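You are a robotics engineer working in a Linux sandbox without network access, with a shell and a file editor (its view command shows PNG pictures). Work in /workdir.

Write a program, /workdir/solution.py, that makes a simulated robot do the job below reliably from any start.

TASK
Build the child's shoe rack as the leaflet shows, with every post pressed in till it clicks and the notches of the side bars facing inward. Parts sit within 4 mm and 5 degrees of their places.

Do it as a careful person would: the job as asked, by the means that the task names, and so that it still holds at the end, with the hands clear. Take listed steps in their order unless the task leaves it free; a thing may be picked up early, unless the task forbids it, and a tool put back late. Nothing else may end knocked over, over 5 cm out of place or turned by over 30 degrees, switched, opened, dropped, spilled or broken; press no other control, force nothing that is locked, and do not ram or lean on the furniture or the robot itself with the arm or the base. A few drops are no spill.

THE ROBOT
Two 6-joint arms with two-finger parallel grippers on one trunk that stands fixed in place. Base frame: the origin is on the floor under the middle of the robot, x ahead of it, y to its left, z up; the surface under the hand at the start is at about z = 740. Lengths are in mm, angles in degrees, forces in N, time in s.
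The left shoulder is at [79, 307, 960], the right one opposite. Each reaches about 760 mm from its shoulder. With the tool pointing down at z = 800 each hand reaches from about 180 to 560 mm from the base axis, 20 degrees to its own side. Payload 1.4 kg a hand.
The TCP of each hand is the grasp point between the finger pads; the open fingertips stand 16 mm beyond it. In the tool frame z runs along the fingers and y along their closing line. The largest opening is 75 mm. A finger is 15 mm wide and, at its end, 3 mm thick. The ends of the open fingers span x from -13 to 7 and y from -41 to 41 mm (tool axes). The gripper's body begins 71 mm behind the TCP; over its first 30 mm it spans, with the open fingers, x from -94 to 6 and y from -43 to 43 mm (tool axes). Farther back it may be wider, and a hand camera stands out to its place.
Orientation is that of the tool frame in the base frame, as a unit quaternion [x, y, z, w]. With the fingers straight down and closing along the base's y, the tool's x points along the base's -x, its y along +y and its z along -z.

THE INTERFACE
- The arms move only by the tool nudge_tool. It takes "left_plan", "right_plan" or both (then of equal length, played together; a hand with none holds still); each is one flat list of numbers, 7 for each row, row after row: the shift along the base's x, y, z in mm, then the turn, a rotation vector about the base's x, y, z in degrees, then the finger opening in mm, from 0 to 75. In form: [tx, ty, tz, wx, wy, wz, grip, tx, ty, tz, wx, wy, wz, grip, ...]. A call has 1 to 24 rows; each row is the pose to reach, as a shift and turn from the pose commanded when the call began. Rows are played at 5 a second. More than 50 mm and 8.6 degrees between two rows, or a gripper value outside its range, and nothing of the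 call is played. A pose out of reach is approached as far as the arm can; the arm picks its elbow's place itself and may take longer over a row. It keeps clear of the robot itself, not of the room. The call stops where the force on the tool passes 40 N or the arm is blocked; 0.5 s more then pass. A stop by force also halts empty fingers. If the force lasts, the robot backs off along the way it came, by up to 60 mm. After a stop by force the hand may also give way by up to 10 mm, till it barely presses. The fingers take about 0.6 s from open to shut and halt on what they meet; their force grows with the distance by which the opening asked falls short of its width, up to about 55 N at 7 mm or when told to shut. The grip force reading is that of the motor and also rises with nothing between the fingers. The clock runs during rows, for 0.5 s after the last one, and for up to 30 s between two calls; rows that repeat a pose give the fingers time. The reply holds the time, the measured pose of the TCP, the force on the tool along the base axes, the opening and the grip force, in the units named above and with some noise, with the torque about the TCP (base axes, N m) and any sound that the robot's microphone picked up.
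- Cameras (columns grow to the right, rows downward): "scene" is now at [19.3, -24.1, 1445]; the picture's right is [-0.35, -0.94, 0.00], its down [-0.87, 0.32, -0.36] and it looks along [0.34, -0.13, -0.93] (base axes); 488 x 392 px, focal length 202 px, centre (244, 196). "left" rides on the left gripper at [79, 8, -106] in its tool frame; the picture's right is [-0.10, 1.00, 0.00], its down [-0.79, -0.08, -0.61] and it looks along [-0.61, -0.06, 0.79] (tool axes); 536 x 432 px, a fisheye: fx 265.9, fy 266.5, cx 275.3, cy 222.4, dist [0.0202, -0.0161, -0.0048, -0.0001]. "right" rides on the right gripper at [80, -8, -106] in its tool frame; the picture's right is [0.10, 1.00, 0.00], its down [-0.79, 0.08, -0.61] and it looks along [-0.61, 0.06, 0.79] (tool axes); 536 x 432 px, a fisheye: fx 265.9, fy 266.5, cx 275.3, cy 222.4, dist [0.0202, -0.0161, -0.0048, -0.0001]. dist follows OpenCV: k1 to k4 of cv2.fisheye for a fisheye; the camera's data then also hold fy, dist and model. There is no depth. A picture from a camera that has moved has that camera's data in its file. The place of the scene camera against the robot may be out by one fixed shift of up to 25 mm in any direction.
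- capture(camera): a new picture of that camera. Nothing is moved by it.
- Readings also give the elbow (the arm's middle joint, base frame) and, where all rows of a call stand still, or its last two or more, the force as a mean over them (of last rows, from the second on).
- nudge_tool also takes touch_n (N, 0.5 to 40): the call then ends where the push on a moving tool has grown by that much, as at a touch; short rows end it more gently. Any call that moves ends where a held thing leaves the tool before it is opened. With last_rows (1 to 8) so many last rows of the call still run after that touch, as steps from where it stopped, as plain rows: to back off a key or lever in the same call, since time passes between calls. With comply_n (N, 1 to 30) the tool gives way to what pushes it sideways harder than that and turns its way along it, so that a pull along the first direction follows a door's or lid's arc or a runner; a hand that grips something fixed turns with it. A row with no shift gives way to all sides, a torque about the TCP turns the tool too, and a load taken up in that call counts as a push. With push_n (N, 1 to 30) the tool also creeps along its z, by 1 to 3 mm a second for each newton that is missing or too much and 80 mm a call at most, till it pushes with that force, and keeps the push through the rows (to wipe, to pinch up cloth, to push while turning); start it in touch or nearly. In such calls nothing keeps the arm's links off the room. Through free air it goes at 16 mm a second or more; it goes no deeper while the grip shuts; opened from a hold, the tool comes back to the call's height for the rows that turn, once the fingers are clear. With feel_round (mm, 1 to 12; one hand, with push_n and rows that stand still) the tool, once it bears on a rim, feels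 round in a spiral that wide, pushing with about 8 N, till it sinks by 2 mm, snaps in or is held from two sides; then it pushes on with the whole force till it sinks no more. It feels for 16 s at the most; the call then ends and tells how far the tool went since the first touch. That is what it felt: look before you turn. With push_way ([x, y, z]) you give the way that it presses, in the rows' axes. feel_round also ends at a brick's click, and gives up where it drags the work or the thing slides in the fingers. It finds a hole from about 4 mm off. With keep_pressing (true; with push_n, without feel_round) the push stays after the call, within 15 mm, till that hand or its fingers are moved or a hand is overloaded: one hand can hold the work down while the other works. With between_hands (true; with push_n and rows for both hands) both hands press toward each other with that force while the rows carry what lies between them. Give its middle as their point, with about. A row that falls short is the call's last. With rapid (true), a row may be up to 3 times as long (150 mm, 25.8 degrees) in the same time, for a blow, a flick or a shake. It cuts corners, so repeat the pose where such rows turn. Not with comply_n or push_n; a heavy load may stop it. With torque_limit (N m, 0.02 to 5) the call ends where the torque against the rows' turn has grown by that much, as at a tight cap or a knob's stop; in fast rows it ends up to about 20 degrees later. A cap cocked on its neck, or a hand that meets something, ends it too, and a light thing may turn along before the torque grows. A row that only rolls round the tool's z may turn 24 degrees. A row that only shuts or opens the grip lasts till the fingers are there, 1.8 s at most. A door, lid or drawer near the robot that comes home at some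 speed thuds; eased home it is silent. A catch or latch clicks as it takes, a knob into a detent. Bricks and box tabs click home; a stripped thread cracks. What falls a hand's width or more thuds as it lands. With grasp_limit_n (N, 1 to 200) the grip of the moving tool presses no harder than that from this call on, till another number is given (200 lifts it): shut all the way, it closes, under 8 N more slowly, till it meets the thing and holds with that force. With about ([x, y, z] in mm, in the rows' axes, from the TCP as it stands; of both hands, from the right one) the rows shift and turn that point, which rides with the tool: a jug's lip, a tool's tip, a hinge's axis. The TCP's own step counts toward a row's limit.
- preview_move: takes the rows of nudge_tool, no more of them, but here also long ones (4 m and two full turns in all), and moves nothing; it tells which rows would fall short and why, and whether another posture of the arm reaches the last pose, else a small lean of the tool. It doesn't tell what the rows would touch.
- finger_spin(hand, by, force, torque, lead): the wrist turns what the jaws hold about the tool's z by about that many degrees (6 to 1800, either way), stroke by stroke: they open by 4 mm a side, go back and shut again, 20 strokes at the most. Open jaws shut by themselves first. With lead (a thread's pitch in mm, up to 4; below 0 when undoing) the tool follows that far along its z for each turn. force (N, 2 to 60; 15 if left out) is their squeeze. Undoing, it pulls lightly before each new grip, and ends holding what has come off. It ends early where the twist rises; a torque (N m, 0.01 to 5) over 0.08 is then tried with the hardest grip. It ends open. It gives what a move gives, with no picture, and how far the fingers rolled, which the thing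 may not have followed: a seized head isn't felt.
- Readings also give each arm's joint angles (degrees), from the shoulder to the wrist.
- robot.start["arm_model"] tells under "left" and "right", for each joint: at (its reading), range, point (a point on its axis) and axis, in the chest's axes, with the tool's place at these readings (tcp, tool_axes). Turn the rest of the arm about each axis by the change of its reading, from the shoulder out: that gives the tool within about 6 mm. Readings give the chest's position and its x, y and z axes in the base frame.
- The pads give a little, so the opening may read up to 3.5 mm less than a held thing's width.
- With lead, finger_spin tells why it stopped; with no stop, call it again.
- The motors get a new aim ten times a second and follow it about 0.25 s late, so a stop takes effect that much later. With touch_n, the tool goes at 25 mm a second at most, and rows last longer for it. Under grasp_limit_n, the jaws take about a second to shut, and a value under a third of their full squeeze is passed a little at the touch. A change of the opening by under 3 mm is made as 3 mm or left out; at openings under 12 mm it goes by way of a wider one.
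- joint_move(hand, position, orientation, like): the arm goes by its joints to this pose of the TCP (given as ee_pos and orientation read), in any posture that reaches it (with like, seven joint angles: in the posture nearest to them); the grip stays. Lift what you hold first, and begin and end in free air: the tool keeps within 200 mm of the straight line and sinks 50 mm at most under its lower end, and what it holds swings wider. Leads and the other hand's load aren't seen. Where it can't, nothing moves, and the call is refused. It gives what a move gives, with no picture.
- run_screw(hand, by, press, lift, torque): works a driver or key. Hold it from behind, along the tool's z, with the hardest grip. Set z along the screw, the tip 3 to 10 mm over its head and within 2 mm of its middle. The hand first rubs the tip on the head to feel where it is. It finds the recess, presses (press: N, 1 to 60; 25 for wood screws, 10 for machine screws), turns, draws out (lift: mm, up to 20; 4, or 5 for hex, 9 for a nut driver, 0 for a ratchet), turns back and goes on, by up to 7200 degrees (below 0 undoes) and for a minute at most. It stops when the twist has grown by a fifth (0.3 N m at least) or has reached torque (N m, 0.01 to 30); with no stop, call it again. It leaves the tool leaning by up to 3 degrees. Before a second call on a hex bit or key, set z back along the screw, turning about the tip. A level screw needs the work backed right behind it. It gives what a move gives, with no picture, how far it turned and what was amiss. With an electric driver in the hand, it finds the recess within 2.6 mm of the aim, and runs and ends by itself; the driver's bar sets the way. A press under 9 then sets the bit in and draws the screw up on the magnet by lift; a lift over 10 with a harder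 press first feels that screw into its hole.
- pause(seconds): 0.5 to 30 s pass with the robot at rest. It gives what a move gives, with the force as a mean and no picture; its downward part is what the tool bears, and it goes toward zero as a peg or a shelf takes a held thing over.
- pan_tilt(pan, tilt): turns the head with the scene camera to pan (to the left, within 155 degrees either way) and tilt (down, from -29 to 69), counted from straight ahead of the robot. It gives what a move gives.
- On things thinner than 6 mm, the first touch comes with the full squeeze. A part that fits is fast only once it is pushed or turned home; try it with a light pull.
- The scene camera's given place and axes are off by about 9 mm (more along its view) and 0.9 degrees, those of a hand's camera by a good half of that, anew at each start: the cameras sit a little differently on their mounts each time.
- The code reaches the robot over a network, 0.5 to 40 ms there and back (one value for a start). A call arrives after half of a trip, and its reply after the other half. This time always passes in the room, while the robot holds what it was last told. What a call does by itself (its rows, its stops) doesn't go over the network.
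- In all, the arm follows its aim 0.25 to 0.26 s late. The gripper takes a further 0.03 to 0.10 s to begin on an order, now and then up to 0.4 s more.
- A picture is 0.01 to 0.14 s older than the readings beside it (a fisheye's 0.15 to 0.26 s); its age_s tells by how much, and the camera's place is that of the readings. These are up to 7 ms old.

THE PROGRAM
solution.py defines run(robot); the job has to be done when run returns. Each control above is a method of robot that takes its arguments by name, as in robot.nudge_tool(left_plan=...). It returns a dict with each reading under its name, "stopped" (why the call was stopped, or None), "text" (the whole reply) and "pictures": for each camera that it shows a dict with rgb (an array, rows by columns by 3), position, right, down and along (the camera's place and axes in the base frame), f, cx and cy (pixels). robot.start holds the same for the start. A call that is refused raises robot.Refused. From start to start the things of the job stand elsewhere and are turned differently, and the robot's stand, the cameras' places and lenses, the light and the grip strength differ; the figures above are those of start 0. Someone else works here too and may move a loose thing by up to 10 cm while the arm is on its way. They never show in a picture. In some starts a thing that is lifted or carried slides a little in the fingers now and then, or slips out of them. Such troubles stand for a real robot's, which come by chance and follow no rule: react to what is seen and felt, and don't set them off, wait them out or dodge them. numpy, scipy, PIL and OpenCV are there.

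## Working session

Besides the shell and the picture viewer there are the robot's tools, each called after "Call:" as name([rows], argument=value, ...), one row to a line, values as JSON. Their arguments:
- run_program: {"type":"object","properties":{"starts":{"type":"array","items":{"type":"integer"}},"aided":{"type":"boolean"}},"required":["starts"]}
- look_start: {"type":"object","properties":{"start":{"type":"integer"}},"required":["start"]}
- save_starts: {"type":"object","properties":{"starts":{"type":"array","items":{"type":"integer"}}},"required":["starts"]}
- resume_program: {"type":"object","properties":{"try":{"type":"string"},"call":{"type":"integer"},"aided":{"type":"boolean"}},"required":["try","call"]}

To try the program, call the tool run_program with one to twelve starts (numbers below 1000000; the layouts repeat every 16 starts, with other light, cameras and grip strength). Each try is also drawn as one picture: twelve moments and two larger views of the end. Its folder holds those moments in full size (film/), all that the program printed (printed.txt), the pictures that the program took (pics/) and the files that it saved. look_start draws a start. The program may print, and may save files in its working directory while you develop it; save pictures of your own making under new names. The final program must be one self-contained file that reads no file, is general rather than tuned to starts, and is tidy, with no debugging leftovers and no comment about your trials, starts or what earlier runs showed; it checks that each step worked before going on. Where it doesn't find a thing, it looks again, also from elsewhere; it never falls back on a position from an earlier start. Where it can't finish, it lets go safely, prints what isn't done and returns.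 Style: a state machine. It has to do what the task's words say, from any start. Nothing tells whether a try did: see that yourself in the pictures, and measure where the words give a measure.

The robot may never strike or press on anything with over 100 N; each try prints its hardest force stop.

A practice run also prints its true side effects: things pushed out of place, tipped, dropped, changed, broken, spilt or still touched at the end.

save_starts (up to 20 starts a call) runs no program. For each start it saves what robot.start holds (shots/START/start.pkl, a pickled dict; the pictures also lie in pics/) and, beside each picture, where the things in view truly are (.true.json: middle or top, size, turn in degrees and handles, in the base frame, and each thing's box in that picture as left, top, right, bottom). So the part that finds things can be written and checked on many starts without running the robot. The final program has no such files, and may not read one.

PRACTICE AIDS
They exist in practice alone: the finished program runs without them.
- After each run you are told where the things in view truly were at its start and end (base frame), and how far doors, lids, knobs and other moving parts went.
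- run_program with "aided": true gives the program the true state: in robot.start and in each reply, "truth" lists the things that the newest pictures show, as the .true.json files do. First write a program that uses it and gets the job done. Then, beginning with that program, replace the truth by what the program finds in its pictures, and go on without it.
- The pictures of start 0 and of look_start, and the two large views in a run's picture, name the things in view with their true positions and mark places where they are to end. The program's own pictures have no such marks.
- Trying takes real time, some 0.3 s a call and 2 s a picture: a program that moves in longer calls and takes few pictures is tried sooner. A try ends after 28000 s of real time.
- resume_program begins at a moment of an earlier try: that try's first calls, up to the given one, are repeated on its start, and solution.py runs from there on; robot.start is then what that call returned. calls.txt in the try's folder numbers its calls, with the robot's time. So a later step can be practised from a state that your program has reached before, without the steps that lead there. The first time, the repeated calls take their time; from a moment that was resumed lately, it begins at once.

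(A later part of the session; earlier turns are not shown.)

```bash
cd /workdir && cat > dev/x.py <<'EOF'
from ed import sub
sub('src/d_sight.py',
'H @ spread([0.2, 0.2, 0.5], 0.1))', 'H @ spread(np.array([1.2, 1.2, 2.5]) / len(views) ** 1.5, 0.1))',
'noise = np.vstack([J, row]), np.r_[noise, 0.5 + pixel]', 'noise = np.vstack([J, row]), np.r_[noise, (0.5 + pixel) * (1 + (kind is RAIL))]',
'''    def tell_side(self''', '''    def follow_known(self, view):
        """Follows all things. Where several are missed at once, it is the arm that is not where it was believed to be."""
        belief = self.belief
        misses = {thing: thing.misses for thing in belief.known()}
        fits = self.follow_all(view, misses)
        missed = [t.misses > misses[t] for t, fit in fits.items() if fit and not (t.base or t.hand or t.kind.round)]
        if sum(missed) > 1 and np.mean(missed) >= 0.5:
            belief.distrust(view.name)
            for thing in misses:
                thing.misses = misses[thing]
            self.follow_all(view, misses)

    def tell_side(self''',
'np.median(shares) < 0.6', 'np.median(shares) < 0.45')
sub('src/c_belief.py',
'''    def head_at(self''', '''    def distrust(self, hand):
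        offsets = np.arange(self.size)[self.joints[hand]][:6]
        self.P[offsets, offsets] += (0.8 * DEG) ** 2

    def head_at(self''')
sub('src/h_job.py',
'self.sight.follow_all(view, belief.known())', 'self.sight.follow_known(view)',
'''            self.arms[hand] = Arm(robot, hand, self.belief, self.arms)
''', '''            self.arms[hand] = Arm(robot, hand, self.belief, self.arms)
            self.sight.find_fingers(hand, [View(hand, robot.start["pictures"][hand])])
''')
sub('dev/t75.py', "    for a in job.arms.values(): a.wait=lambda:None\n", """    for a in job.arms.values(): a.wait=lambda:None
    for h in HANDS:
        g=f'{f}/pics/000_{h}'; p=json.load(open(g+'.json')); p['rgb']=cv2.imread(g+'.png')[:,:,::-1]
        if not os.environ.get('NF'): job.sight.find_fingers(h,[View(h,p)])
""")
EOF
(cd dev && python x.py); ALL=1 python dev/t75.py 21.0 21.2 21.3 21.5 18 14 2>&1 | cut -c1-420
```

```text
21.0 8 l 11 sh0:99 to13:91 po1:94 po3:107 po4:98 po5:98 po8:111 po9:100 po6:88 po10:80 po7:101
21.0 12 l 13 sh0:79 to13:94 po1:93 po6:111 po10:108 po5:105 po3:97 mi11:84 to14:87
21.0 16 l 13 po1:93 to14:99 mi11:98 to13:100 po3:104 po4:99 po7:70 po5:104 po8:77 po9:86 po10:80 po6:78 sh0:99
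21.0 20 r 13 sh0:99 to13:85 po1:100
21.0 26 r 20 sh0:100 ra2:72 ra20:106 ra19:105 ra18:90 ra17:100 ra16:100 ra15:96
21.0 30 r 20 ra2:68 ra20:89 ra19:85 ra18:79 ra17:98 ra16:103 ra15:100 sh0:100
21.0 34 l 21 sh0:97 po1:94 mi11:96 to14:94 to13:96 po6:101 po10:96 po4:95 po3:87 ra20:97 po9:70 po5:107 ra2:25 mi12:74
    m [ 1.2 -0.5 -0.1] e [1.8 0.1 0.1] e [ 1.9 -0.2 -0.1] ra[ 1.1 -1.8  0. ] ra[ 1.3 -1.9  0. ] ra[ 1.3 -1.9  0. ] id[1.9 0.1 0.2] id[ 1.5 -0.6  0.2] ra[ 1.4 -1.9  0.1] ra[ 1.5 -2.   0.1] ra[ 1.6 -2.   0.1] po[ 0.6 -0.8 -0.1] po[ 1.2 -0.9 -0.1] po[ 0.3 -0.9 -0.1] po[ 0.5 -0.9 -0. ] po[ 0.7 -0.5 -0. ] misses [0, 0, 1, 0, 0, 0, 0, 0, 0, 0, 0, 0, 0, 0, 0, 0, 0, 0, 0, 0, 0]
21.2 8 l 10 sh0:99 po1:96 po7:96 po5:94 po6:64 po4:104 po3:98 po10:104
21.2 12 l 14 sh0:94 po1:88 po5:106 po6:108 po10:111 po9:102 mi11:97 mi12:95 to13:92 to14:82
21.2 16 l 14 po1:90 mi12:98 to13:99 mi11:94 po3:94 po7:87 po4:99 po8:82 po5:91 po9:93 po6:87 po10:89
21.2 20 r 21 sh0:98 to14:86 ra2:65 ra19:93 ra20:85 ra18:90 ra17:80 ra16:67
21.2 24 r 21 ra2:66 sh0:91 ra15:72 ra16:72 ra17:40 ra18:58 ra19:76 ra20:78 to14:100
21.2 28 r 21 ra2:64 sh0:88 to14:100 mi12:90 to13:95 mi11:89 ra17:38 ra18:51 ra16:73 ra19:63 ra20:71 ra15:63 po3:107 po1:100
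    m [-12.8  -3.2  -0.2] e [-5.7 -2.1 -0.1] e [-9.7 -1.1 -0. ] ra[-15.1  -0.6   0.2] ra[-15.9  -0.6   0.1] ra[-16.7  -0.5   0.1] id[-7.4 -0.5  0.2] id[-12.3  -0.5   0.3] ra[-17.5  -0.3   0.1] ra[-17.3  -0.7   0. ] ra[-18.1  -0.5  -0. ] po[-6.6 -4.2  0.1] po[-8.7 -4.6  0.1] po[-9.3 -4.   0.1] po[-10.   -3.4   0.1] po[-7.4 -4.9  0.1] misses [0, 0, 0, 0, 0, 0, 0, 0, 0, 0, 0, 0, 0, 0, 0, 0, 0, 0, 0, 0, 0]
21.3 8 l 13 sh0:83 mi11:98 mi12:90 to13:92 po1:89 po3:100 po4:114 po7:105 po8:102 po6:92
21.3 12 l 13 sh0:80 to13:100 mi11:93 po1:87 mi12:100 po5:103 po6:113 po10:111
21.3 16 l 13 po1:87 mi11:98 mi12:100 to13:99 sh0:85 po5:99 po4:101 po6:107 po3:105 po9:105 po8:89 po10:110 po7:90
21.3 20 r 20 sh0:87 po1:98 to13:80 po7:99 po4:58 po8:99 po9:101 po10:100 mi12:71 ra2:56 ra20:31 ra19:67 ra17:87 ra16:84 ra18:56 ra15:90
21.3 24 r 20 ra2:79 ra20:92 ra19:100 ra18:74 ra17:96 ra16:92 ra15:91
21.3 27 r 20 ra2:83 ra20:99 ra19:102 ra18:79 ra17:97 ra16:99 ra15:91 sh0:98
21.3 31 l 20 mi11:98 po1:97 mi12:99 po6:107 po10:75 po9:99
21.3 35 l 20 sh0:97 ra2:78 ra20:99 ra15:95 ra18:107 ra19:101
21.3 39 l 20 sh0:99 ra2:75 ra20:106 ra15:82 po7:109
21.3 43 l 20 sh0:98 ra2:75 to13:99 po1:93 po3:95 po8:75 po7:82 ra20:103 ra15:99 po4:109 mi12:98
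21.3 47 l 21 po1:97 mi12:100 mi11:99 to13:99 po6:108 po5:104 po4:101 po9:77 po3:109 po8:83 po7:90 po10:64 sh0:88 to14:89
    m [-0.4 -7.1 -0. ] e [ 5.4 -6.3 -0.1] e [ 3.7 -6.8  0.1] ra[-4.2 -9.8 -0.1] ra[-4.8 -9.7 -0. ] ra[-5.5 -9.9 -0. ] id[ 2.6 -9.5  0.2] id[ 2.2 -6.4  0.4] ra[-6.1 -9.8 -0. ] ra[-6.7 -9.9  0. ] ra[-7.1 -9.9  0. ] po[ 5.  -8.2 -0.1] po[ 3.5 -8.1 -0.1] po[ 2.9 -8.1 -0.2] po[ 2.4 -8.2 -0.2] po[ 4.9 -8.5 -0. ] misses [0, 0, 0, 0, 0, 0, 0, 0, 0, 0, 0, 0, 0, 0, 0, 0, 0, 0, 0, 0, 0]
21.5 8 l 2 sh0:99 to13:100
21.5 12 l 13 sh0:98 to13:87 mi11:80 to14:91 po1:91 po6:109 po5:104 po4:97 po10:105 po9:94 po8:80 po7:103 po3:100
21.5 16 l 13 sh0:89 po1:88 to14:100 mi11:96 to13:94 po5:98 po4:104 po9:97 po3:91 po8:90 po6:112 po7:93
21.5 20 r 13 sh0:99 to13:100
21.5 24 r 20 sh0:98 ra2:69 ra15:80 ra16:67 ra17:59 ra18:64 ra19:63 ra20:49
21.5 28 r 20 ra2:58 sh0:94 to13:95 mi11:76 to14:100 ra16:55 ra17:30 ra18:67 ra19:73 ra20:65 ra15:72
21.5 32 l 21 to14:96 mi11:100 po1:85 po6:107 po10:102 po9:98 po5:98 po8:35 mi12:99
    m [-8.5 -1.9  0. ] e [-1.5 -1.9  0.1] e [-4.  -1.4 -0. ] ra[-12.9   3.    0.1] ra[-13.6   2.9   0. ] ra[-14.3   2.8  -0. ] id[-3.4 -2.2  0.2] id[-4.8 -1.5  0.2] ra[-15.   3.  -0.] ra[-15.6   2.8  -0. ] ra[-16.3   2.6  -0.1] po[-1.7 -6.1 -0. ] po[-1.9 -5.2 -0.1] po[-3.2 -5.6 -0. ] po[-4.5 -4.9 -0.1] po[-1.6 -7.5  0. ] misses [0, 0, 0, 0, 0, 0, 0, 0, 0, 0, 0, 0, 0, 0, 0, 0, 0, 1, 0, 0, 0]
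18 8 l 11 sh0:95 to13:90 po1:92 po3:113 po7:104 po8:109 po5:113 po6:89 po4:117
18 11 l 13 sh0:88 to13:96 po1:53 po6:116 po10:117 po3:119 mi11:99 to14:82
18 14 l 13 sh0:87 po1:57 to13:81 to14:96 po6:118 po5:119 po4:118 po9:115 po8:104 po3:112 po7:105 mi11:100
18 17 r 13 sh0:99 po1:100 to14:97 po7:96 po3:87 po4:41 po5:83
18 20 r 20 sh0:99 ra2:67 ra16:50 ra15:84 ra17:70 ra18:23 ra19:62 ra20:62
18 23 r 20 ra2:70 sh0:97 po1:100 ra17:66 ra16:80 ra18:36 ra19:59 ra20:52 ra15:91 po7:65 po3:100 po4:10 po5:34 po6:76 to14:98
18 25 l 20 po1:64 to13:83 mi11:99 sh0:92 to14:96 po5:118 po4:102 po3:105 po9:114 po8:97 po7:113 po6:119
18 28 l 20 sh0:97 ra2:62 ra20:56 ra19:73 po7:105 ra18:62 ra17:75 ra16:81 ra15:70 po1:87 po3:115
18 31 l 20 sh0:99 po1:88 po3:108 ra20:87 po7:90 po4:114 po8:78 ra19:86 po5:86 po9:104 po10:105 to14:92 ra18:73 po6:108 ra17:94 ra16:88 ra15:97 ra2:66
18 34 l 20 sh0:96 to14:99 po1:83 po3:117 po4:114 ra20:32 ra19:48 po7:93 po8:109 ra2:52
18 38 l 21 po1:89 to13:99 mi11:100 po3:115 po4:114 po5:114 po7:100 po8:104 po9:104 po6:93 po10:98 mi12:92
    m [-0.9 -4.  -0.2] e [ 8.2 -2.3  0. ] e [ 5.2 -2.7  0. ] ra[-5.7 -0.3  0.4] ra[-6.  -0.4  0.3] ra[-6.4 -0.1  0.3] id[ 7.5 -3.7  0.4] id[ 2.6 -2.6  0.2] ra[-7.8 -0.5  0.2] ra[-8.1 -0.4  0.1] ra[-9.5 -0.6  0. ] po[ 6.1 -6.4 -0.3] po[ 5.6 -6.  -0.3] po[ 3.7 -5.6 -0.2] po[ 3.1 -5.3 -0.1] po[ 5.6 -6.9 -0.3] misses [0, 0, 0, 0, 0, 0, 0, 0, 0, 0, 0, 0, 0, 0, 0, 0, 0, 0, 0, 0, 1]
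14 5 l 4 sh0:98 mi11:99 mi12:98 to13:99
14 7 l 5 sh0:93 mi11:99 mi12:91 to13:100 to14:99
14 9 l 14 sh0:96 mi11:99 to14:100 to13:100 po1:89 po6:106 po5:99 po4:103 po3:101 po10:104 po8:45 po7:103 po9:96
14 11 r 14 sh0:96 po1:77 to14:94 mi11:96 po7:86 po6:98 to13:95
14 13 r 21 sh0:99 ra2:68 ra15:50 ra16:47 ra17:35 ra18:54 ra19:80 ra20:82
14 15 r 21 ra2:58 sh0:95 mi11:90 to13:100 ra16:50 mi12:86 ra17:37 ra15:66 ra18:66 ra19:79 ra20:88
14 17 l 21 po1:71 to13:94 mi12:84 to14:93 mi11:100 po4:84 po5:92 po3:119 po6:114 po8:97 po9:97 po7:51 po10:104 sh0:93
14 19 l 21 sh0:95 ra2:40 po1:56 mi11:99 to13:93 to14:92 ra16:94 ra15:91 ra17:102 ra18:94 ra19:103 ra20:110 po3:110 po4:109 po7:89 po5:92 po8:114 po6:106 po9:113 po10:110
14 21 l 21 sh0:83 po1:71 to14:100 ra20:105 ra19:101 po3:111 po4:85 po7:110 po8:110 po5:102 ra18:98 po9:93 po6:70 po10:104 ra17:96 ra16:88 ra15:76 ra2:62 mi11:100 to13:100
14 23 l 21 sh0:98 ra2:76 mi11:100 po1:94 po4:114 po3:100 ra20:112 po8:95 po7:112 ra15:116 po5:116
14 25 l 21 po1:95 mi11:98 to13:99 mi12:100 po4:103 po3:107 po5:109 po8:94 po7:104 po9:99 sh0:97
     misses [0, 0, 0, 0, 0, 0, 0, 0, 0, 0, 0, 0, 0, 0, 0, 0, 0, 0, 0, 0, 0]
```

```bash
cd /workdir && sed -i 's/(self.shows_in(view, part, T) or 0) > 0.8/(self.shows_in(view, part, T) or 0) > 0.7/' src/d_sight.py && cat dev/mon.sh; cat /tmp/mon.txt | tail -12; df -h /workdir | tail -1; du -sh runs; /usr/bin/time -v python dev/fake.py 0 8 2>&1 | egrep "L8|Maximum res|built|Not"
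```

```text
#!/bin/bash
nohup: failed to run command 'setsid': No such file or directory
/dev/vda        252G  3.0G   79G   4% /
1.4G	runs
```

```bash
cd /workdir && cat >> dev/fake.py <<'EOF'
    import resource; print('MB',resource.getrusage(resource.RUSAGE_SELF).ru_maxrss//1024)
EOF
python dev/fake.py 0 8 2>&1 | tail; ./mk.sh; (nohup dev/mon.sh > /tmp/mon.txt 2>&1 &); free -m
```

```text
The rack is built.
L8 86s calls 293 pics 100 rows 2571 worst (1, 'pick', 'upper middle rail', 'right') Mpl6 sl Tpl18 sl Ppl1 fl0 Ppl3 fl3 Ppl0 fl0 Ppl1 fl1 Mpl1 fl0 Mpr1 fr0 Rpr2 lr Rpr2 lr Rpr2 lr b1 b1 b1 b1 b1 b1 Tpl7 sl Ppl1 fl0 Ppl7 hl fr0 Ppl1 fl0 Ppl2 fl1 Tpl1 fl0 Tpr3 fr0 Rpr7 lr Rpr6 lr Rpr6 lr b1 b1 b1 b1 b0 b0 b1 b1
MB 483
               total        used        free      shared  buff/cache   available
Mem:            3984         338        3306          13         568        3646
Swap:              0           0           0
```

Call:
run_program(starts=[1,4,6,7,8,9,10,14], aided=true)

```text
start 1: the program ran to its end; ended at 980 s after 618 calls; force stops 0; side effects: none; picture: runs/022_start1/film.png
truly, at the start (base frame, mm): bottom shelf middle [392.0, 93.0, 753.0], turned -88.0 degrees; middle side bar middle [281.0, 538.0, 760.0], turned 18.0 degrees; middle side bar middle [299.0, 392.0, 760.0], turned 92.0 degrees; rack rail middle [371.0, -144.0, 758.0], turned -1.0 degrees; rack rail middle [370.0, -184.0, 758.0], turned -1.0 degrees; rack rail middle [369.0, -224.0, 758.0], turned -1.0 degrees; top side bar middle [379.0, 509.0, 759.0], turned 178.0 degrees; top side bar middle [320.0, 292.0, 759.0], turned 90.0 degrees; rack rail middle [369.0, -264.0, 758.0], turned -1.0 degrees; rack rail middle [368.0, -304.0, 758.0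], turned -1.0 degrees; rack rail middle [368.0, -344.0, 758.0], turned -1.0 degrees; rack post middle [486.0, 472.0, 807.0], turned -102.0 degrees; rack post middle [475.0, 423.0, 807.0], turned -102.0 degrees; rack post middle [465.0, 374.0, 807.0], turned -102.0 degrees; rack post middle [454.0, 325.0, 807.0], turned -102.0 degrees; rack post middle [535.0, 461.0, 807.0], turned -102.0 degrees
truly, at the end (base frame, mm): bottom shelf middle [392.0, 93.0, 753.0], turned -88.0 degrees; middle side bar middle [387.0, 248.0, 868.0], turned -88.0 degrees; middle side bar middle [397.0, -62.0, 868.0], turned 92.0 degrees; rack rail middle [432.0, 93.0, 874.0], turned -88.0 degrees; rack rail middle [392.0, 93.0, 874.0], turned 92.0 degrees; rack rail middle [352.0, 91.0, 996.0], turned 92.0 degrees; top side bar middle [396.0, -62.0, 989.0], turned 92.0 degrees; top side bar middle [387.0, 248.0, 989.0], turned -88.0 degrees; rack rail middle [392.0, 93.0, 996.0], turned 92.0 degrees; rack rail middle [352.0, 91.0, 874.0], turned 92.0 degrees; rack rail middle [432.0, 93.0, 996.0], turned 92.0 degrees; rack post middle [459.0, 250.0, 929.0], turned -163.0 degrees; rack post middle [315.0, 246.0, 807.0], turned -103.0 degrees; rack post middle [469.0, -60.0, 807.0], turned -118.0 degrees; rack post middle [325.0, -64.0, 929.0], turned -133.0 degrees; rack post middle [315.0, 246.0, 929.0], turned -133.0 degrees
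The rack is built.
calls 618 real 1828 {'preview_move': 96, 'preview_move n': 97, 'nudge_tool': 1288, 'nudge_tool n': 330, 'capture': 178, 'capture n': 102, 'pause': 136, 'pause n': 89}

start 4: the program ran to its end; ended at 986 s after 624 calls; force stops 0; side effects: none; picture: runs/022_start4/film.png
truly, at the start (base frame, mm): bottom shelf middle [447.0, -34.0, 753.0], turned -98.0 degrees; middle side bar middle [379.0, 434.0, 760.0], turned 153.0 degrees; middle side bar middle [388.0, 208.0, 760.0], turned 83.0 degrees; rack rail middle [475.0, -259.0, 758.0], turned 0.0 degrees; rack rail middle [475.0, -299.0, 758.0], turned 0.0 degrees; rack rail middle [475.0, -339.0, 758.0], turned 0.0 degrees; top side bar middle [421.0, 300.0, 759.0], turned -93.0 degrees; top side bar middle [590.0, 407.0, 759.0], turned -93.0 degrees; rack rail middle [475.0, -379.0, 758.0], turned 0.0 degrees; rack rail middle [475.0, -419.0, 758.0], turned 0.0 degrees; rack rail middle [475.0, -459.0, 758.0], turned 0.0 degrees; rack post middle [566.0, 336.0, 807.0], turned -90.0 degrees; rack post middle [566.0, 286.0, 807.0], turned -90.0 degrees; rack post middle [566.0, 236.0, 807.0], turned -90.0 degrees; rack post middle [566.0, 186.0, 807.0], turned -90.0 degrees; rack post middle [616.0, 336.0, 807.0], turned -90.0 degrees
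truly, at the end (base frame, mm): bottom shelf middle [447.0, -34.0, 753.0], turned -98.0 degrees; middle side bar middle [425.0, -188.0, 868.0], turned 82.0 degrees; middle side bar middle [469.0, 120.0, 868.0], turned -99.0 degrees; rack rail middle [407.0, -31.0, 996.0], turned 82.0 degrees; rack rail middle [487.0, -41.0, 874.0], turned 82.0 degrees; rack rail middle [447.0, -35.0, 874.0], turned 82.0 degrees; top side bar middle [425.0, -189.0, 989.0], turned 82.0 degrees; top side bar middle [470.0, 120.0, 989.0], turned -98.0 degrees; rack rail middle [447.0, -36.0, 996.0], turned 82.0 degrees; rack rail middle [408.0, -29.0, 874.0], turned 82.0 degrees; rack rail middle [487.0, -41.0, 996.0], turned 82.0 degrees; rack post middle [541.0, 109.0, 807.0], turned -54.0 degrees; rack post middle [496.0, -198.0, 807.0], turned 52.0 degrees; rack post middle [398.0, 130.0, 807.0], turned -84.0 degrees; rack post middle [353.0, -177.0, 807.0], turned -159.0 degrees; rack post middle [541.0, 109.0, 929.0], turned -113.0 degrees
lower middle rail, pick: the rail is not where it was
The rack is built.
calls 624 real 1864 {'preview_move': 103, 'preview_move n': 91, 'nudge_tool': 1290, 'nudge_tool n': 330, 'capture': 190, 'capture n': 108, 'pause': 143, 'pause n': 95}

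start 6: the program ran to its end; ended at 1052 s after 707 calls; force stops 0; side effects: none; picture: runs/022_start6/film.png
truly, at the start (base frame, mm): bottom shelf middle [494.0, 57.0, 753.0], turned -91.0 degrees; middle side bar middle [428.0, 493.0, 760.0], turned 84.0 degrees; middle side bar middle [331.0, 82.0, 760.0], turned 167.0 degrees; rack rail middle [475.0, -159.0, 758.0], turned 0.0 degrees; rack rail middle [475.0, -199.0, 758.0], turned 0.0 degrees; rack rail middle [475.0, -239.0, 758.0], turned 0.0 degrees; top side bar middle [393.0, 428.0, 759.0], turned -97.0 degrees; top side bar middle [399.0, 326.0, 759.0], turned -64.0 degrees; rack rail middle [475.0, -279.0, 758.0], turned 0.0 degrees; rack rail middle [475.0, -319.0, 758.0], turned 0.0 degrees; rack rail middle [475.0, -359.0, 758.0], turned 0.0 degrees; rack post middle [571.0, 427.0, 807.0], turned -90.0 degrees; rack post middle [571.0, 377.0, 807.0], turned -90.0 degrees; rack post middle [571.0, 327.0, 807.0], turned -90.0 degrees; rack post middle [571.0, 277.0, 807.0], turned -90.0 degrees; rack post middle [621.0, 427.0, 807.0], turned -90.0 degrees
truly, at the end (base frame, mm): bottom shelf middle [494.0, 57.0, 753.0], turned -91.0 degrees; middle side bar middle [490.0, -98.0, 868.0], turned 89.0 degrees; middle side bar middle [498.0, 212.0, 868.0], turned -91.0 degrees; rack rail middle [475.0, -162.0, 758.0], turned 0.0 degrees; rack rail middle [494.0, 56.0, 874.0], turned 89.0 degrees; rack rail middle [475.0, -242.0, 758.0], turned 0.0 degrees; top side bar middle [452.0, 460.0, 759.0], turned -85.0 degrees; top side bar middle [331.0, 45.0, 759.0], turned -174.0 degrees; rack rail middle [475.0, -282.0, 758.0], turned 0.0 degrees; rack rail middle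 [534.0, 55.0, 874.0], turned 89.0 degrees; rack rail middle [454.0, 57.0, 874.0], turned 89.0 degrees; rack post middle [418.0, -96.0, 807.0], turned -106.0 degrees; rack post middle [426.0, 214.0, 807.0], turned -91.0 degrees; rack post middle [562.0, -100.0, 807.0], turned 178.0 degrees; rack post middle [570.0, 210.0, 807.0], turned -61.0 degrees; rack post middle [570.0, 210.0, 929.0], turned -30.0 degrees
left top bar, fit: the top bar doesn't go in
left top bar, fit: the top bar doesn't go in
left top bar, fit: the top bar doesn't go in
left top bar, fit: the top bar doesn't go in
left top bar, fit: the top bar doesn't go in
left top bar, fit: the top bar doesn't go in
left top bar, fit: the top bar doesn't go in
left top bar, fit: the top bar doesn't go in
left top bar, fit: the top bar doesn't go in
left top bar, fit: the top bar doesn't go in
left top bar, fit: the top bar doesn't go in
Not done: left top bar, right top bar, upper far rail, upper middle rail, upper near rail
calls 707 real 2154 {'preview_move': 102, 'preview_move n': 93, 'nudge_tool': 1460, 'nudge_tool n': 348, 'capture': 242, 'capture n': 144, 'pause': 210, 'pause n': 122}

start 7: the program ran to its end; ended at 414 s after 257 calls; force stops 0; side effects: none; picture: runs/022_start7/film.png
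truly, at the start (base frame, mm): bottom shelf middle [424.0, -10.0, 753.0], turned -86.0 degrees; middle side bar middle [275.0, 436.0, 760.0], turned -180.0 degrees; middle side bar middle [320.0, 252.0, 760.0], turned 90.0 degrees; rack rail middle [272.0, -37.0, 746.0], turned -89.0 degrees; rack rail middle [375.0, -299.0, 758.0], turned 0.0 degrees; rack rail middle [375.0, -339.0, 758.0], turned 0.0 degrees; top side bar middle [301.0, 304.0, 759.0], turned -86.0 degrees; top side bar middle [332.0, 209.0, 759.0], turned 91.0 degrees; rack rail middle [375.0, -379.0, 758.0], turned 0.0 degrees; rack rail middle [375.0, -419.0, 758.0], turned 0.0 degrees; rack rail middle [375.0, -459.0, 758.0], turned 0.0 degrees; rack post middle [483.0, 396.0, 807.0], turned -95.0 degrees; rack post middle [478.0, 346.0, 807.0], turned -95.0 degrees; rack post middle [473.0, 297.0, 807.0], turned -95.0 degrees; rack post middle [468.0, 247.0, 807.0], turned -95.0 degrees; rack post middle [532.0, 391.0, 807.0], turned -95.0 degrees
truly, at the end (base frame, mm): bottom shelf middle [424.0, -10.0, 753.0], turned -86.0 degrees; middle side bar middle [414.0, 145.0, 868.0], turned -86.0 degrees; middle side bar middle [318.0, 240.0, 760.0], turned 93.0 degrees; rack rail middle [272.0, -37.0, 746.0], turned -89.0 degrees; rack rail middle [375.0, -299.0, 758.0], turned 0.0 degrees; rack rail middle [375.0, -339.0, 758.0], turned 0.0 degrees; top side bar middle [301.0, 304.0, 759.0], turned -86.0 degrees; top side bar middle [332.0, 208.0, 759.0], turned 92.0 degrees; rack rail middle [375.0, -379.0, 758.0], turned 0.0 degrees; rack rail middle [375.0, -419.0, 758.0], turned 0.0 degrees; rack rail middle [375.0, -459.0, 758.0], turned 0.0 degrees; rack post middle [362.0,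 -169.0, 807.0], turned 169.0 degrees; rack post middle [342.0, 140.0, 807.0], turned -131.0 degrees; rack post middle [505.0, -160.0, 807.0], turned 78.0 degrees; rack post middle [486.0, 149.0, 807.0], turned -101.0 degrees; rack post middle [532.0, 391.0, 807.0], turned -95.0 degrees
lower far left post, pick: the middle bar has slipped out of the fingers
right middle bar, choose: no hand can bring a middle bar there
right middle bar, choose: no hand can bring a middle bar there
right middle bar, choose: no hand can bring a middle bar there
right middle bar, choose: no hand can bring a middle bar there
right middle bar, choose: no hand can bring a middle bar there
right middle bar, choose: no hand can bring a middle bar there
right middle bar, choose: no hand can bring a middle bar there
right middle bar, choose: no hand can bring a middle bar there
right middle bar, choose: no hand can bring a middle bar there
Not done: right middle bar, lower far rail, lower middle rail, lower near rail, upper far left post, upper far right post, upper near left post, upper near right post, left top bar, right top bar, upper far rail, upper middle rail, upper near rail
calls 257 real 713 {'preview_move': 61, 'preview_move n': 48, 'nudge_tool': 415, 'nudge_tool n': 119, 'capture': 89, 'capture n': 48, 'pause': 60, 'pause n': 42}

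start 8: the program ran to its end; ended at 1066 s after 675 calls; force stops 0; side effects: none; picture: runs/022_start8/film.png
truly, at the start (base frame, mm): bottom shelf middle [409.0, 1.0, 753.0], turned -94.0 degrees; middle side bar middle [347.0, 482.0, 760.0], turned -41.0 degrees; middle side bar middle [367.0, 289.0, 760.0], turned -91.0 degrees; rack rail middle [424.0, -223.0, 758.0], turned -1.0 degrees; rack rail middle [424.0, -263.0, 758.0], turned -1.0 degrees; rack rail middle [423.0, -303.0, 758.0], turned -1.0 degrees; top side bar middle [364.0, 351.0, 759.0], turned -95.0 degrees; top side bar middle [589.0, 109.0, 759.0], turned -146.0 degrees; rack rail middle [423.0, -343.0, 758.0], turned -1.0 degrees; rack rail middle [422.0, -383.0, 758.0], turned -1.0 degrees; rack rail middle [421.0, -423.0, 758.0], turned -1.0 degrees; rack post middle [554.0, 410.0, 807.0], turned -103.0 degrees; rack post middle [543.0, 361.0, 807.0], turned -103.0 degrees; rack post middle [532.0, 312.0, 807.0], turned -103.0 degrees; rack post middle [521.0, 264.0, 807.0], turned -103.0 degrees; rack post middle [603.0, 399.0, 807.0], turned -103.0 degrees
truly, at the end (base frame, mm): bottom shelf middle [408.0, 2.0, 753.0], turned -95.0 degrees; middle side bar middle [395.0, -153.0, 868.0], turned 85.0 degrees; middle side bar middle [420.0, 157.0, 868.0], turned -95.0 degrees; rack rail middle [367.0, 3.0, 996.0], turned 85.0 degrees; rack rail middle [407.0, 1.0, 874.0], turned 85.0 degrees; rack rail middle [408.0, 1.0, 996.0], turned 85.0 degrees; top side bar middle [420.0, 157.0, 989.0], turned -95.0 degrees; top side bar middle [395.0, -153.0, 989.0], turned 86.0 degrees; rack rail middle [368.0, 4.0, 874.0], turned 85.0 degrees; rack rail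 middle [447.0, -2.0, 874.0], turned 85.0 degrees; rack rail middle [448.0, -2.0, 996.0], turned 85.0 degrees; rack post middle [323.0, -147.0, 807.0], turned 130.0 degrees; rack post middle [348.0, 162.0, 807.0], turned -124.0 degrees; rack post middle [467.0, -158.0, 807.0], turned 130.0 degrees; rack post middle [324.0, -147.0, 929.0], turned -110.0 degrees; rack post middle [348.0, 163.0, 929.0], turned -109.0 degrees
lower far right post: stopped in row 6 (left hand): the arm was blocked; the commanded pose is now the measured one
lower far right post, secure: the post has missed its socket
lower far right post: stopped in row 6 (left hand): the arm was blocked; the commanded pose is now the measured one
lower middle rail, pick: the rail is not where it was
lower near rail, pick: the rail is not where it was
lower near rail, secure: a move fell short
The rack is built.
calls 675 real 1978 {'preview_move': 95, 'preview_move n': 90, 'nudge_tool': 1426, 'nudge_tool n': 377, 'capture': 193, 'capture n': 111, 'pause': 143, 'pause n': 97}

start 9: the program ran to its end; ended at 1091 s after 715 calls; force stops 0; side effects: none; picture: runs/022_start9/film.png
truly, at the start (base frame, mm): bottom shelf middle [429.0, -1.0, 753.0], turned -74.0 degrees; middle side bar middle [442.0, 485.0, 760.0], turned -170.0 degrees; middle side bar middle [345.0, 290.0, 760.0], turned 93.0 degrees; rack rail middle [413.0, -225.0, 758.0], turned 0.0 degrees; rack rail middle [413.0, -265.0, 758.0], turned 0.0 degrees; rack rail middle [413.0, -305.0, 758.0], turned 0.0 degrees; top side bar middle [380.0, 359.0, 759.0], turned -86.0 degrees; top side bar middle [344.0, 240.0, 759.0], turned 90.0 degrees; rack rail middle [413.0, -345.0, 758.0], turned 0.0 degrees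; rack rail middle [413.0, -385.0, 758.0], turned 0.0 degrees; rack rail middle [412.0, -425.0, 758.0], turned 0.0 degrees; rack post middle [536.0, 411.0, 807.0], turned -96.0 degrees; rack post middle [530.0, 361.0, 807.0], turned -96.0 degrees; rack post middle [525.0, 312.0, 807.0], turned -96.0 degrees; rack post middle [520.0, 262.0, 807.0], turned -96.0 degrees; rack post middle [585.0, 406.0, 807.0], turned -96.0 degrees
truly, at the end (base frame, mm): bottom shelf middle [429.0, -1.0, 753.0], turned -74.0 degrees; middle side bar middle [386.0, 148.0, 868.0], turned -74.0 degrees; middle side bar middle [471.0, -150.0, 868.0], turned 106.0 degrees; rack rail middle [429.0, -2.0, 874.0], turned 106.0 degrees; rack rail middle [468.0, 9.0, 874.0], turned 106.0 degrees; rack rail middle [391.0, -13.0, 874.0], turned 106.0 degrees; top side bar middle [387.0, 150.0, 989.0], turned -74.0 degrees; top side bar middle [472.0, -151.0, 989.0], turned 106.0 degrees; rack rail middle [391.0, -13.0, 996.0], turned 106.0 degrees; rack rail middle [429.0, -2.0, 996.0], turned 106.0 degrees; rack rail middle [467.0, 11.0, 996.0], turned 106.0 degrees; rack post middle [401.0, -170.0, 807.0], turned -163.0 degrees; rack post middle [317.0, 129.0, 807.0], turned -133.0 degrees; rack post middle [540.0, -131.0, 807.0], turned -179.0 degrees; rack post middle [402.0, -170.0, 929.0], turned -119.0 degrees; rack post middle [317.0, 130.0, 929.0], turned -104.0 degrees
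lower far left post, pick: the middle bar has been moved
lower far right post: stopped in row 7 (left hand): the arm was blocked; the commanded pose is now the measured one
lower middle rail, pick: the rail is not where it was
lower middle rail, pick: the rail is not where it was
lower middle rail, pick: the rail is not where it was
lower near rail, pick: the rail is not where it was
lower near rail, pick: the rail is not where it was
lower near rail, pick: the rail is not where it was
upper far right post, fit: the post or the shelf has moved
upper near right post: stopped in row 9 (left hand): the arm was blocked; the commanded pose is now the measured one
right top bar, fit: the top bar doesn't go in
right top bar, fit: the top bar doesn't go in
upper middle rail, pick: the rail is not where it was
upper middle rail, pick: the rail is not where it was
The rack is built.
calls 715 real 2083 {'preview_move': 116, 'preview_move n': 106, 'nudge_tool': 1443, 'nudge_tool n': 364, 'capture': 217, 'capture n': 130, 'pause': 172, 'pause n': 115}

start 10: the program ran to its end; ended at 1065 s after 683 calls; force stops 0; side effects: none; picture: runs/022_start10/film.png
truly, at the start (base frame, mm): bottom shelf middle [390.0, -49.0, 753.0], turned -93.0 degrees; middle side bar middle [278.0, 316.0, 760.0], turned 83.0 degrees; middle side bar middle [245.0, 111.0, 760.0], turned -7.0 degrees; rack rail middle [371.0, -322.0, 758.0], turned 0.0 degrees; rack rail middle [371.0, -362.0, 758.0], turned 0.0 degrees; rack rail middle [371.0, -402.0, 758.0], turned 0.0 degrees; top side bar middle [296.0, 254.0, 759.0], turned -88.0 degrees; top side bar middle [530.0, -5.0, 759.0], turned 174.0 degrees; rack rail middle [371.0, -442.0, 758.0], turned 0.0 degrees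; rack rail middle [370.0, -482.0, 758.0], turned 0.0 degrees; rack rail middle [370.0, -522.0, 758.0], turned 0.0 degrees; rack post middle [471.0, 333.0, 807.0], turned -95.0 degrees; rack post middle [467.0, 283.0, 807.0], turned -95.0 degrees; rack post middle [463.0, 233.0, 807.0], turned -95.0 degrees; rack post middle [459.0, 183.0, 807.0], turned -95.0 degrees; rack post middle [521.0, 329.0, 807.0], turned -95.0 degrees
truly, at the end (base frame, mm): bottom shelf middle [390.0, -49.0, 753.0], turned -93.0 degrees; middle side bar middle [383.0, -204.0, 868.0], turned 87.0 degrees; middle side bar middle [396.0, 105.0, 868.0], turned -93.0 degrees; rack rail middle [429.0, -52.0, 874.0], turned 87.0 degrees; rack rail middle [390.0, -50.0, 874.0], turned 87.0 degrees; rack rail middle [389.0, -51.0, 996.0], turned 87.0 degrees; top side bar middle [396.0, 106.0, 989.0], turned -93.0 degrees; top side bar middle [382.0, -205.0, 989.0], turned 87.0 degrees; rack rail middle [349.0, -49.0, 996.0], turned 88.0 degrees; rack rail middle [350.0, -49.0, 874.0], turned 87.0 degrees; rack rail middle [429.0, -52.0, 996.0], turned 88.0 degrees; rack post middle [311.0, -201.0, 807.0], turned -167.0 degrees; rack post middle [469.0, 102.0, 807.0], turned -78.0 degrees; rack post middle [325.0, 109.0, 807.0], turned -122.0 degrees; rack post middle [455.0, -207.0, 807.0], turned -78.0 degrees; rack post middle [325.0, 109.0, 929.0], turned -168.0 degrees
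lower near right post, fit: the post and its seat are not seen well enough
upper near right post: stopped in row 7 (left hand): the arm was blocked; the commanded pose is now the measured one
The rack is built.
calls 683 real 1990 {'preview_move': 128, 'preview_move n': 109, 'nudge_tool': 1359, 'nudge_tool n': 355, 'capture': 196, 'capture n': 116, 'pause': 154, 'pause n': 103}

start 14: the program ran to its end; ended at 1252 s after 823 calls; force stops 0; side effects: none; picture: runs/022_start14/film.png
truly, at the start (base frame, mm): bottom shelf middle [438.0, 10.0, 753.0], turned -91.0 degrees; middle side bar middle [616.0, 365.0, 760.0], turned -178.0 degrees; middle side bar middle [353.0, 330.0, 760.0], turned 83.0 degrees; rack rail middle [417.0, -222.0, 758.0], turned 0.0 degrees; rack rail middle [417.0, -262.0, 758.0], turned 0.0 degrees; rack rail middle [418.0, -302.0, 758.0], turned 0.0 degrees; top side bar middle [363.0, 391.0, 759.0], turned -96.0 degrees; top side bar middle [370.0, 215.0, 759.0], turned 86.0 degrees; rack rail middle [418.0, -342.0, 758.0], turned 0.0 degrees; rack rail middle [418.0, -382.0, 758.0], turned 0.0 degrees; rack rail middle [418.0, -422.0, 758.0], turned 0.0 degrees; rack post middle [496.0, 401.0, 807.0], turned -84.0 degrees; rack post middle [501.0, 351.0, 807.0], turned -84.0 degrees; rack post middle [506.0, 301.0, 807.0], turned -84.0 degrees; rack post middle [511.0, 251.0, 807.0], turned -84.0 degrees; rack post middle [546.0, 406.0, 807.0], turned -84.0 degrees
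truly, at the end (base frame, mm): bottom shelf middle [438.0, 10.0, 753.0], turned -91.0 degrees; middle side bar middle [442.0, 165.0, 868.0], turned -91.0 degrees; middle side bar middle [434.0, -145.0, 868.0], turned 89.0 degrees; rack rail middle [438.0, 9.0, 874.0], turned 89.0 degrees; rack rail middle [478.0, 8.0, 874.0], turned 89.0 degrees; rack rail middle [418.0, -301.0, 758.0], turned 0.0 degrees; top side bar middle [320.0, 71.0, 759.0], turned -176.0 degrees; top side bar middle [345.0, 326.0, 759.0], turned -127.0 degrees; rack rail middle [418.0, -341.0, 758.0], turned 0.0 degrees; rack rail middle [398.0, 10.0, 874.0], turned 89.0 degrees; rack rail middle [418.0, -421.0, 758.0], turned 0.0 degrees; rack post middle [514.0, 163.0, 929.0], turned -91.0 degrees; rack post middle [506.0, -147.0, 929.0], turned 74.0 degrees; rack post middle [370.0, 166.0, 929.0], turned -121.0 degrees; rack post middle [363.0, -143.0, 929.0], turned -136.0 degrees; rack post middle [513.0, 163.0, 807.0], turned -151.0 degrees
lower far right post: stopped in row 7 (left hand): the arm was blocked; the commanded pose is now the measured one
lower middle rail, pick: the rail is not where it was
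lower middle rail, pick: the rail is not where it was
lower near rail, pick: the rail is not where it was
lower near rail, pick: the rail is not where it was
lower near rail, pick: the rail is not where it was
lower near rail, pick: the rail is not where it was
lower near rail, pick: the rail is not where it was
right top bar, pick: the top bar is not where it was
left top bar, fit: the top bar doesn't go in
left top bar, fit: the top bar doesn't go in
left top bar, fit: the top bar doesn't go in
left top bar, fit: the top bar doesn't go in
left top bar, fit: the top bar doesn't go in
left top bar, fit: the top bar doesn't go in
left top bar, fit: the top bar doesn't go in
left top bar, fit: the top bar doesn't go in
left top bar, fit: the top bar doesn't go in
left top bar, fit: the top bar doesn't go in
left top bar, fit: the top bar doesn't go in
Not done: left top bar, right top bar, upper far rail, upper middle rail, upper near rail
calls 823 real 2476 {'preview_move': 144, 'preview_move n': 116, 'nudge_tool': 1632, 'nudge_tool n': 393, 'capture': 281, 'capture n': 168, 'pause': 235, 'pause n': 146}
```

```bash
cd /workdir; awk 'NR%10==2' /tmp/mon.txt | sort -k3 -n | tail -2; awk '/pick: left top bar/{f=1} f{print; n++} n>75{exit}' runs/022_start6/trace.txt | cut -c1-330
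```

```text
Mem:            3984        1336        2371          13         507        2648
Mem:            3984        1341        2407          13         466        2643
#464 pick: left top bar ('left', 1.4, array([398.5, 422.5, 762.7]), array([ 0.5, -0.1, -0.9]))
      #466 t=727 left 24 rows [472.5 399.  882. ] F [ 5.2  0.1 -0.6] w 38.7 
      #468 t=729 left 9 rows [390.9 427.5 815. ] F [0.2 1.  2.6] w 38.7 
    look #469 left 0.4s known 21 sh0:87/128 to13:93/131 po1:87/46 po5:72/66 po3:111/55 po4:101/66 ra18:52/12 mi11:74/19 mi12:100/17 | shelf [ 0.6 -7.8 -0.9]; top bar [11.5 -6.9  0.6]
      #471 t=733 left 9 rows [391.3 425.4 756.2] F [-0.2  1.1  2.6] w 38.7 
      #472 t=734 left 2 rows [391.3 425.6 756.1] F [0.  0.5 4.4] w 17.5 
      #474 t=736 left 7 rows [394.4 426.7 815.3] F [ 0.  -0.5 -3.7] w 17.5 
#474 carry: left top bar 
#474 fit: left top bar ('left', 0.2, array([499. , 203.9, 990.7]), array([ 0.5, -0. , -0.9]))
      #476 t=740 left 19 rows [ 494.7  213.1 1030.8] F [ 6.2 -1.   3.2] w 17.5 
    look #477 left 0.3s known 21 sh0:96/167 to13:85/54 po1:98/106 mi12:51/49 mi11:88/59 po9:81/56 po8:100/84 po4:50/31 ra20:89/22 ra2:38/16 | shelf [ 0.6 -6.9 -0.9]; top bar [ 6.1 -8.2 -0.9]
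       misfit [ -0.3   1.1 -43.1  -0.3   2.3 -42. ] unsure 1.51
      #480 t=746 right 16 rows [ 448.2  119.  1092.2] F [-4.8 -3.5 -3.1] w 74.7 
    look #481 right 0.3s known 21 to13:95/125 mi12:97/64 po1:100/43 po9:85/84 po10:114/84 | shelf [ 0.7 -7.2 -0.9]; top bar [ 7.1 -7.9 -0.2]
       misfit [ -0.1   1.4 -45.3  -0.2   0.7 -43.3] unsure 0.79
      #483 t=750 left 8 rows [ 494.9  214.2 1011.5] F [ 6.  -0.9  2.4] w 17.5 
       hovered [ -0.6  -0.6 -25.3  -0.6  -0.5 -24.7]
    look #484 left 0.4s known 21 sh0:83/222 to13:83/53 po1:95/106 mi12:24/49 mi11:82/57 po9:81/56 po10:76/20 po8:107/84 po4:41/29 ra20:89/15 ra2:47/19 | shelf [ 0.7 -7.2 -0.9]; top bar [ 6.1 -7.4  0. ]
       misfit [ -0.2  -0.7 -24.5  -0.2  -0.2 -24.5] unsure 1.02
    look #486 right 0.3s known 21 to13:92/124 mi12:99/70 po1:100/43 po9:84/84 po10:113/84 | shelf [ 0.7 -7.3 -0.9]; top bar [ 6.3 -7.2  0.6]
       misfit [ -0.5  -0.6 -25.5  -0.5  -0.8 -24.7] unsure 0.68
       hovered [ -0.5  -0.6 -25.5  -0.5  -0.8 -24.7]
      #487 t=754 left 7 rows [ 495.1  214.1 1000.1] F [ 2.9 -0.8  4.1] w 17.5 
    look #488 right 0.2s known 21 to13:92/123 po1:100/43 mi12:97/70 po9:82/72 po10:111/76 | shelf [ 0.4 -7.7 -0.9]; top bar [ 6.3 -6.4 -0.5]
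       misfit [ -0.2  -1.4 -12.1  -0.2  -2.6 -16. ] unsure 0.97
       height 14.1
      #490 t=756 left 3 rows [ 494.6  214.7 1017.9] F [-5.8  1.9 -3.6] w 17.5 
  TROUBLE the top bar doesn't go in
#490 recover: left top bar 
#490 choose: left top bar 
#490 review: left top bar 
      #492 t=760 right 17 rows [ 380.7 -114.1  931. ] F [0.  0.4 2. ] w 74.7 
    look #493 right 0.3s known 21 ra2:58/104 sh0:95/187 mi11:79/102 to14:100/138 po1:100/57 mi12:83/93 ra20:75/76 ra18:51/74 ra17:27/66 po6:80/59 po7:116/48 po4:78/53 po8:114/47 po5:100/64 po3:108/36 po9:112/47 | shelf [ 1.4 -8.  -0.9]; top bar [ 6.3 -6.1 -0. ]
       misfit [ -0.2  -2.6 -31.   -0.1  -2.1 -33.9] unsure 1.90
#494 choose: left top bar 
#494 carry: left top bar 
#494 fit: left top bar ('left', 1.2, array([497.6, 203.2, 990.6]), array([ 0.5, -0. , -0.9]))
      #495 t=764 left 9 rows [ 492.3  212.4 1031.7] F [ 4.9 -1.7  2.5] w 17.5 
    look #496 left 0.3s known 21 sh0:93/178 to13:81/53 po1:99/106 mi12:72/36 mi11:83/59 po9:77/55 po10:71/35 po8:106/84 po4:41/30 ra20:77/14 ra2:53/17 | shelf [ 1.6 -7.2 -0.9]; top bar [ 6.5 -7.2 -1.4]
       misfit [  2.9   1.7 -44.2   2.9   1.2 -43.9] unsure 1.47
      #499 t=770 right 18 rows [ 482.    74.6 1124.8] F [-7.2 -3.6 -4.2] w 74.7 
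    look #500 right 0.3s known 21 to13:85/130 po9:83/84 po10:103/75 po1:100/23 mi12:100/13 | shelf [ 1.5 -7.1 -0.9]; top bar [ 7.5 -7.5 -0.7]
       misfit [  1.6   2.  -44.9   1.6   1.7 -44.7] unsure 0.85
      #502 t=774 left 8 rows [ 493.7  212.6 1012.7] F [ 5.9 -1.1  1.9] w 17.5 
      #503 t=776 left 8 rows [ 494.2  212.9 1013.2] F [ 6.6 -0.2  2.8] w 17.5 
       hovered [ -0.3   0.9 -25.8  -0.3   0.8 -26.3]
    look #504 left 0.4s known 21 sh0:90/200 to13:83/53 po1:97/106 mi12:50/48 mi11:93/59 po9:78/52 po10:70/29 po8:107/84 po4:39/27 ra20:86/16 ra2:43/21 | shelf [ 1.5 -7.3 -0.9]; top bar [ 7.  -7.4 -0.8]
       misfit [  0.1   0.5 -25.3   0.1   0.6 -26.1] unsure 1.07
    look #506 right 0.3s known 21 to13:85/126 po9:83/84 po10:102/75 po1:100/23 mi12:100/12 | shelf [ 1.4 -7.3 -0.9]; top bar [ 7.2 -7.5 -0.6]
       misfit [ -0.2   0.6 -25.6  -0.2   0.7 -26.2] unsure 0.76
       hovered [ -0.2   0.6 -25.6  -0.2   0.7 -26.2]
      #507 t=780 left 7 rows [ 495.2  213.4 1000.1] F [ 4.  -1.5  4.9] w 17.5 
    look #508 right 0.3s known 21 to13:88/127 po9:78/72 po10:101/67 po1:100/23 mi12:100/12 | shelf [ 1.6 -7.1 -0.9]; top bar [ 7.3 -6.2 -1.1]
       misfit [ -0.2  -1.3 -11.7  -0.2  -1.4 -15.1] unsure 1.19
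       height 13.4
      #510 t=783 left 3 rows [ 495.9  213.8 1018.7] F [-4.8  1.8 -3.8] w 17.5 
  TROUBLE the top bar doesn't go in
#510 recover: left top bar 
#510 choose: left top bar 
#510 review: left top bar 
      #512 t=786 right 12 rows [ 348.4 -117.1 1026.5] F [3.6 1.4 2.2] w 74.7 
    look #513 right 0.3s known 21 ra2:78/72 sh0:86/224 mi11:97/92 po1:100/33 to14:100/138 mi12:75/76 ra20:84/79 po7:102/83 ra18:78/57 po6:68/55 ra17:87/49 po8:100/69 po4:50/47 po3:80/32 po5:94/61 po10:120/68 | shelf [ 2.  -8.4 -0.9]; top bar [ 5.8 -5.2 -1. ]
       misfit [ -0.8  -2.8 -30.8  -0.7  -2.6 -34.1] unsure 2.02
#514 choose: left top bar 
#514 carry: left top bar 
#514 fit: left top bar ('left', 2.2, array([498.7, 202.7, 990.8]), array([ 0.5, -0. , -0.9]))
      #515 t=790 left 9 rows [ 495.6  211.9 1032.6] F [ 5.8 -1.5  2.4] w 17.5 
    look #516 left 0.3s known 21 sh0:96/171 to13:87/52 po1:97/106 mi12:73/48 mi11:87/60 po9:67/47 po10:81/36 po8:104/84 po4:40/32 ra20:82/17 ra2:29/17 | shelf [ 2.1 -6.9 -0.9]; top bar [ 6.1 -7.5 -1.9]
       misfit [ -0.3   1.9 -44.4  -0.3   2.1 -44.6] unsure 1.51
      #519 t=794 right 12 rows [ 484.    91.2 1089.2] F [-6.6 -5.  -4.4] w 74.7 
    look #520 right 0.2s known 21 to13:94/126 po1:97/59 mi12:96/124 po9:80/84 po10:107/84 po3:69/15 po5:64/24 | shelf [ 1.7 -7.3 -0.9]; top bar [ 7.5 -7.4 -0.9]
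       misfit [ -1.1   2.  -45.2  -1.2   1.2 -46. ] unsure 0.80
      #522 t=798 left 8 rows [ 494.3  213.9 1012.9] F [ 6.4 -0.9  1.9] w 17.5 
       hovered [ -0.1  -0.1 -25.6  -0.2  -0.7 -25.9]
    look #523 left 0.5s known 21 sh0:93/183 to13:66/56 po1:97/106 mi12:51/47 mi11:78/60 po9:79/58 po10:69/28 po8:106/84 po4:37/28 ra20:78/16 ra2:38/21 | shelf [ 1.6 -7.4 -0.9]; top bar [ 7.1 -7.2 -0.6]
       misfit [  0.2  -0.7 -25.7   0.2  -0.9 -26.1] unsure 1.05
```

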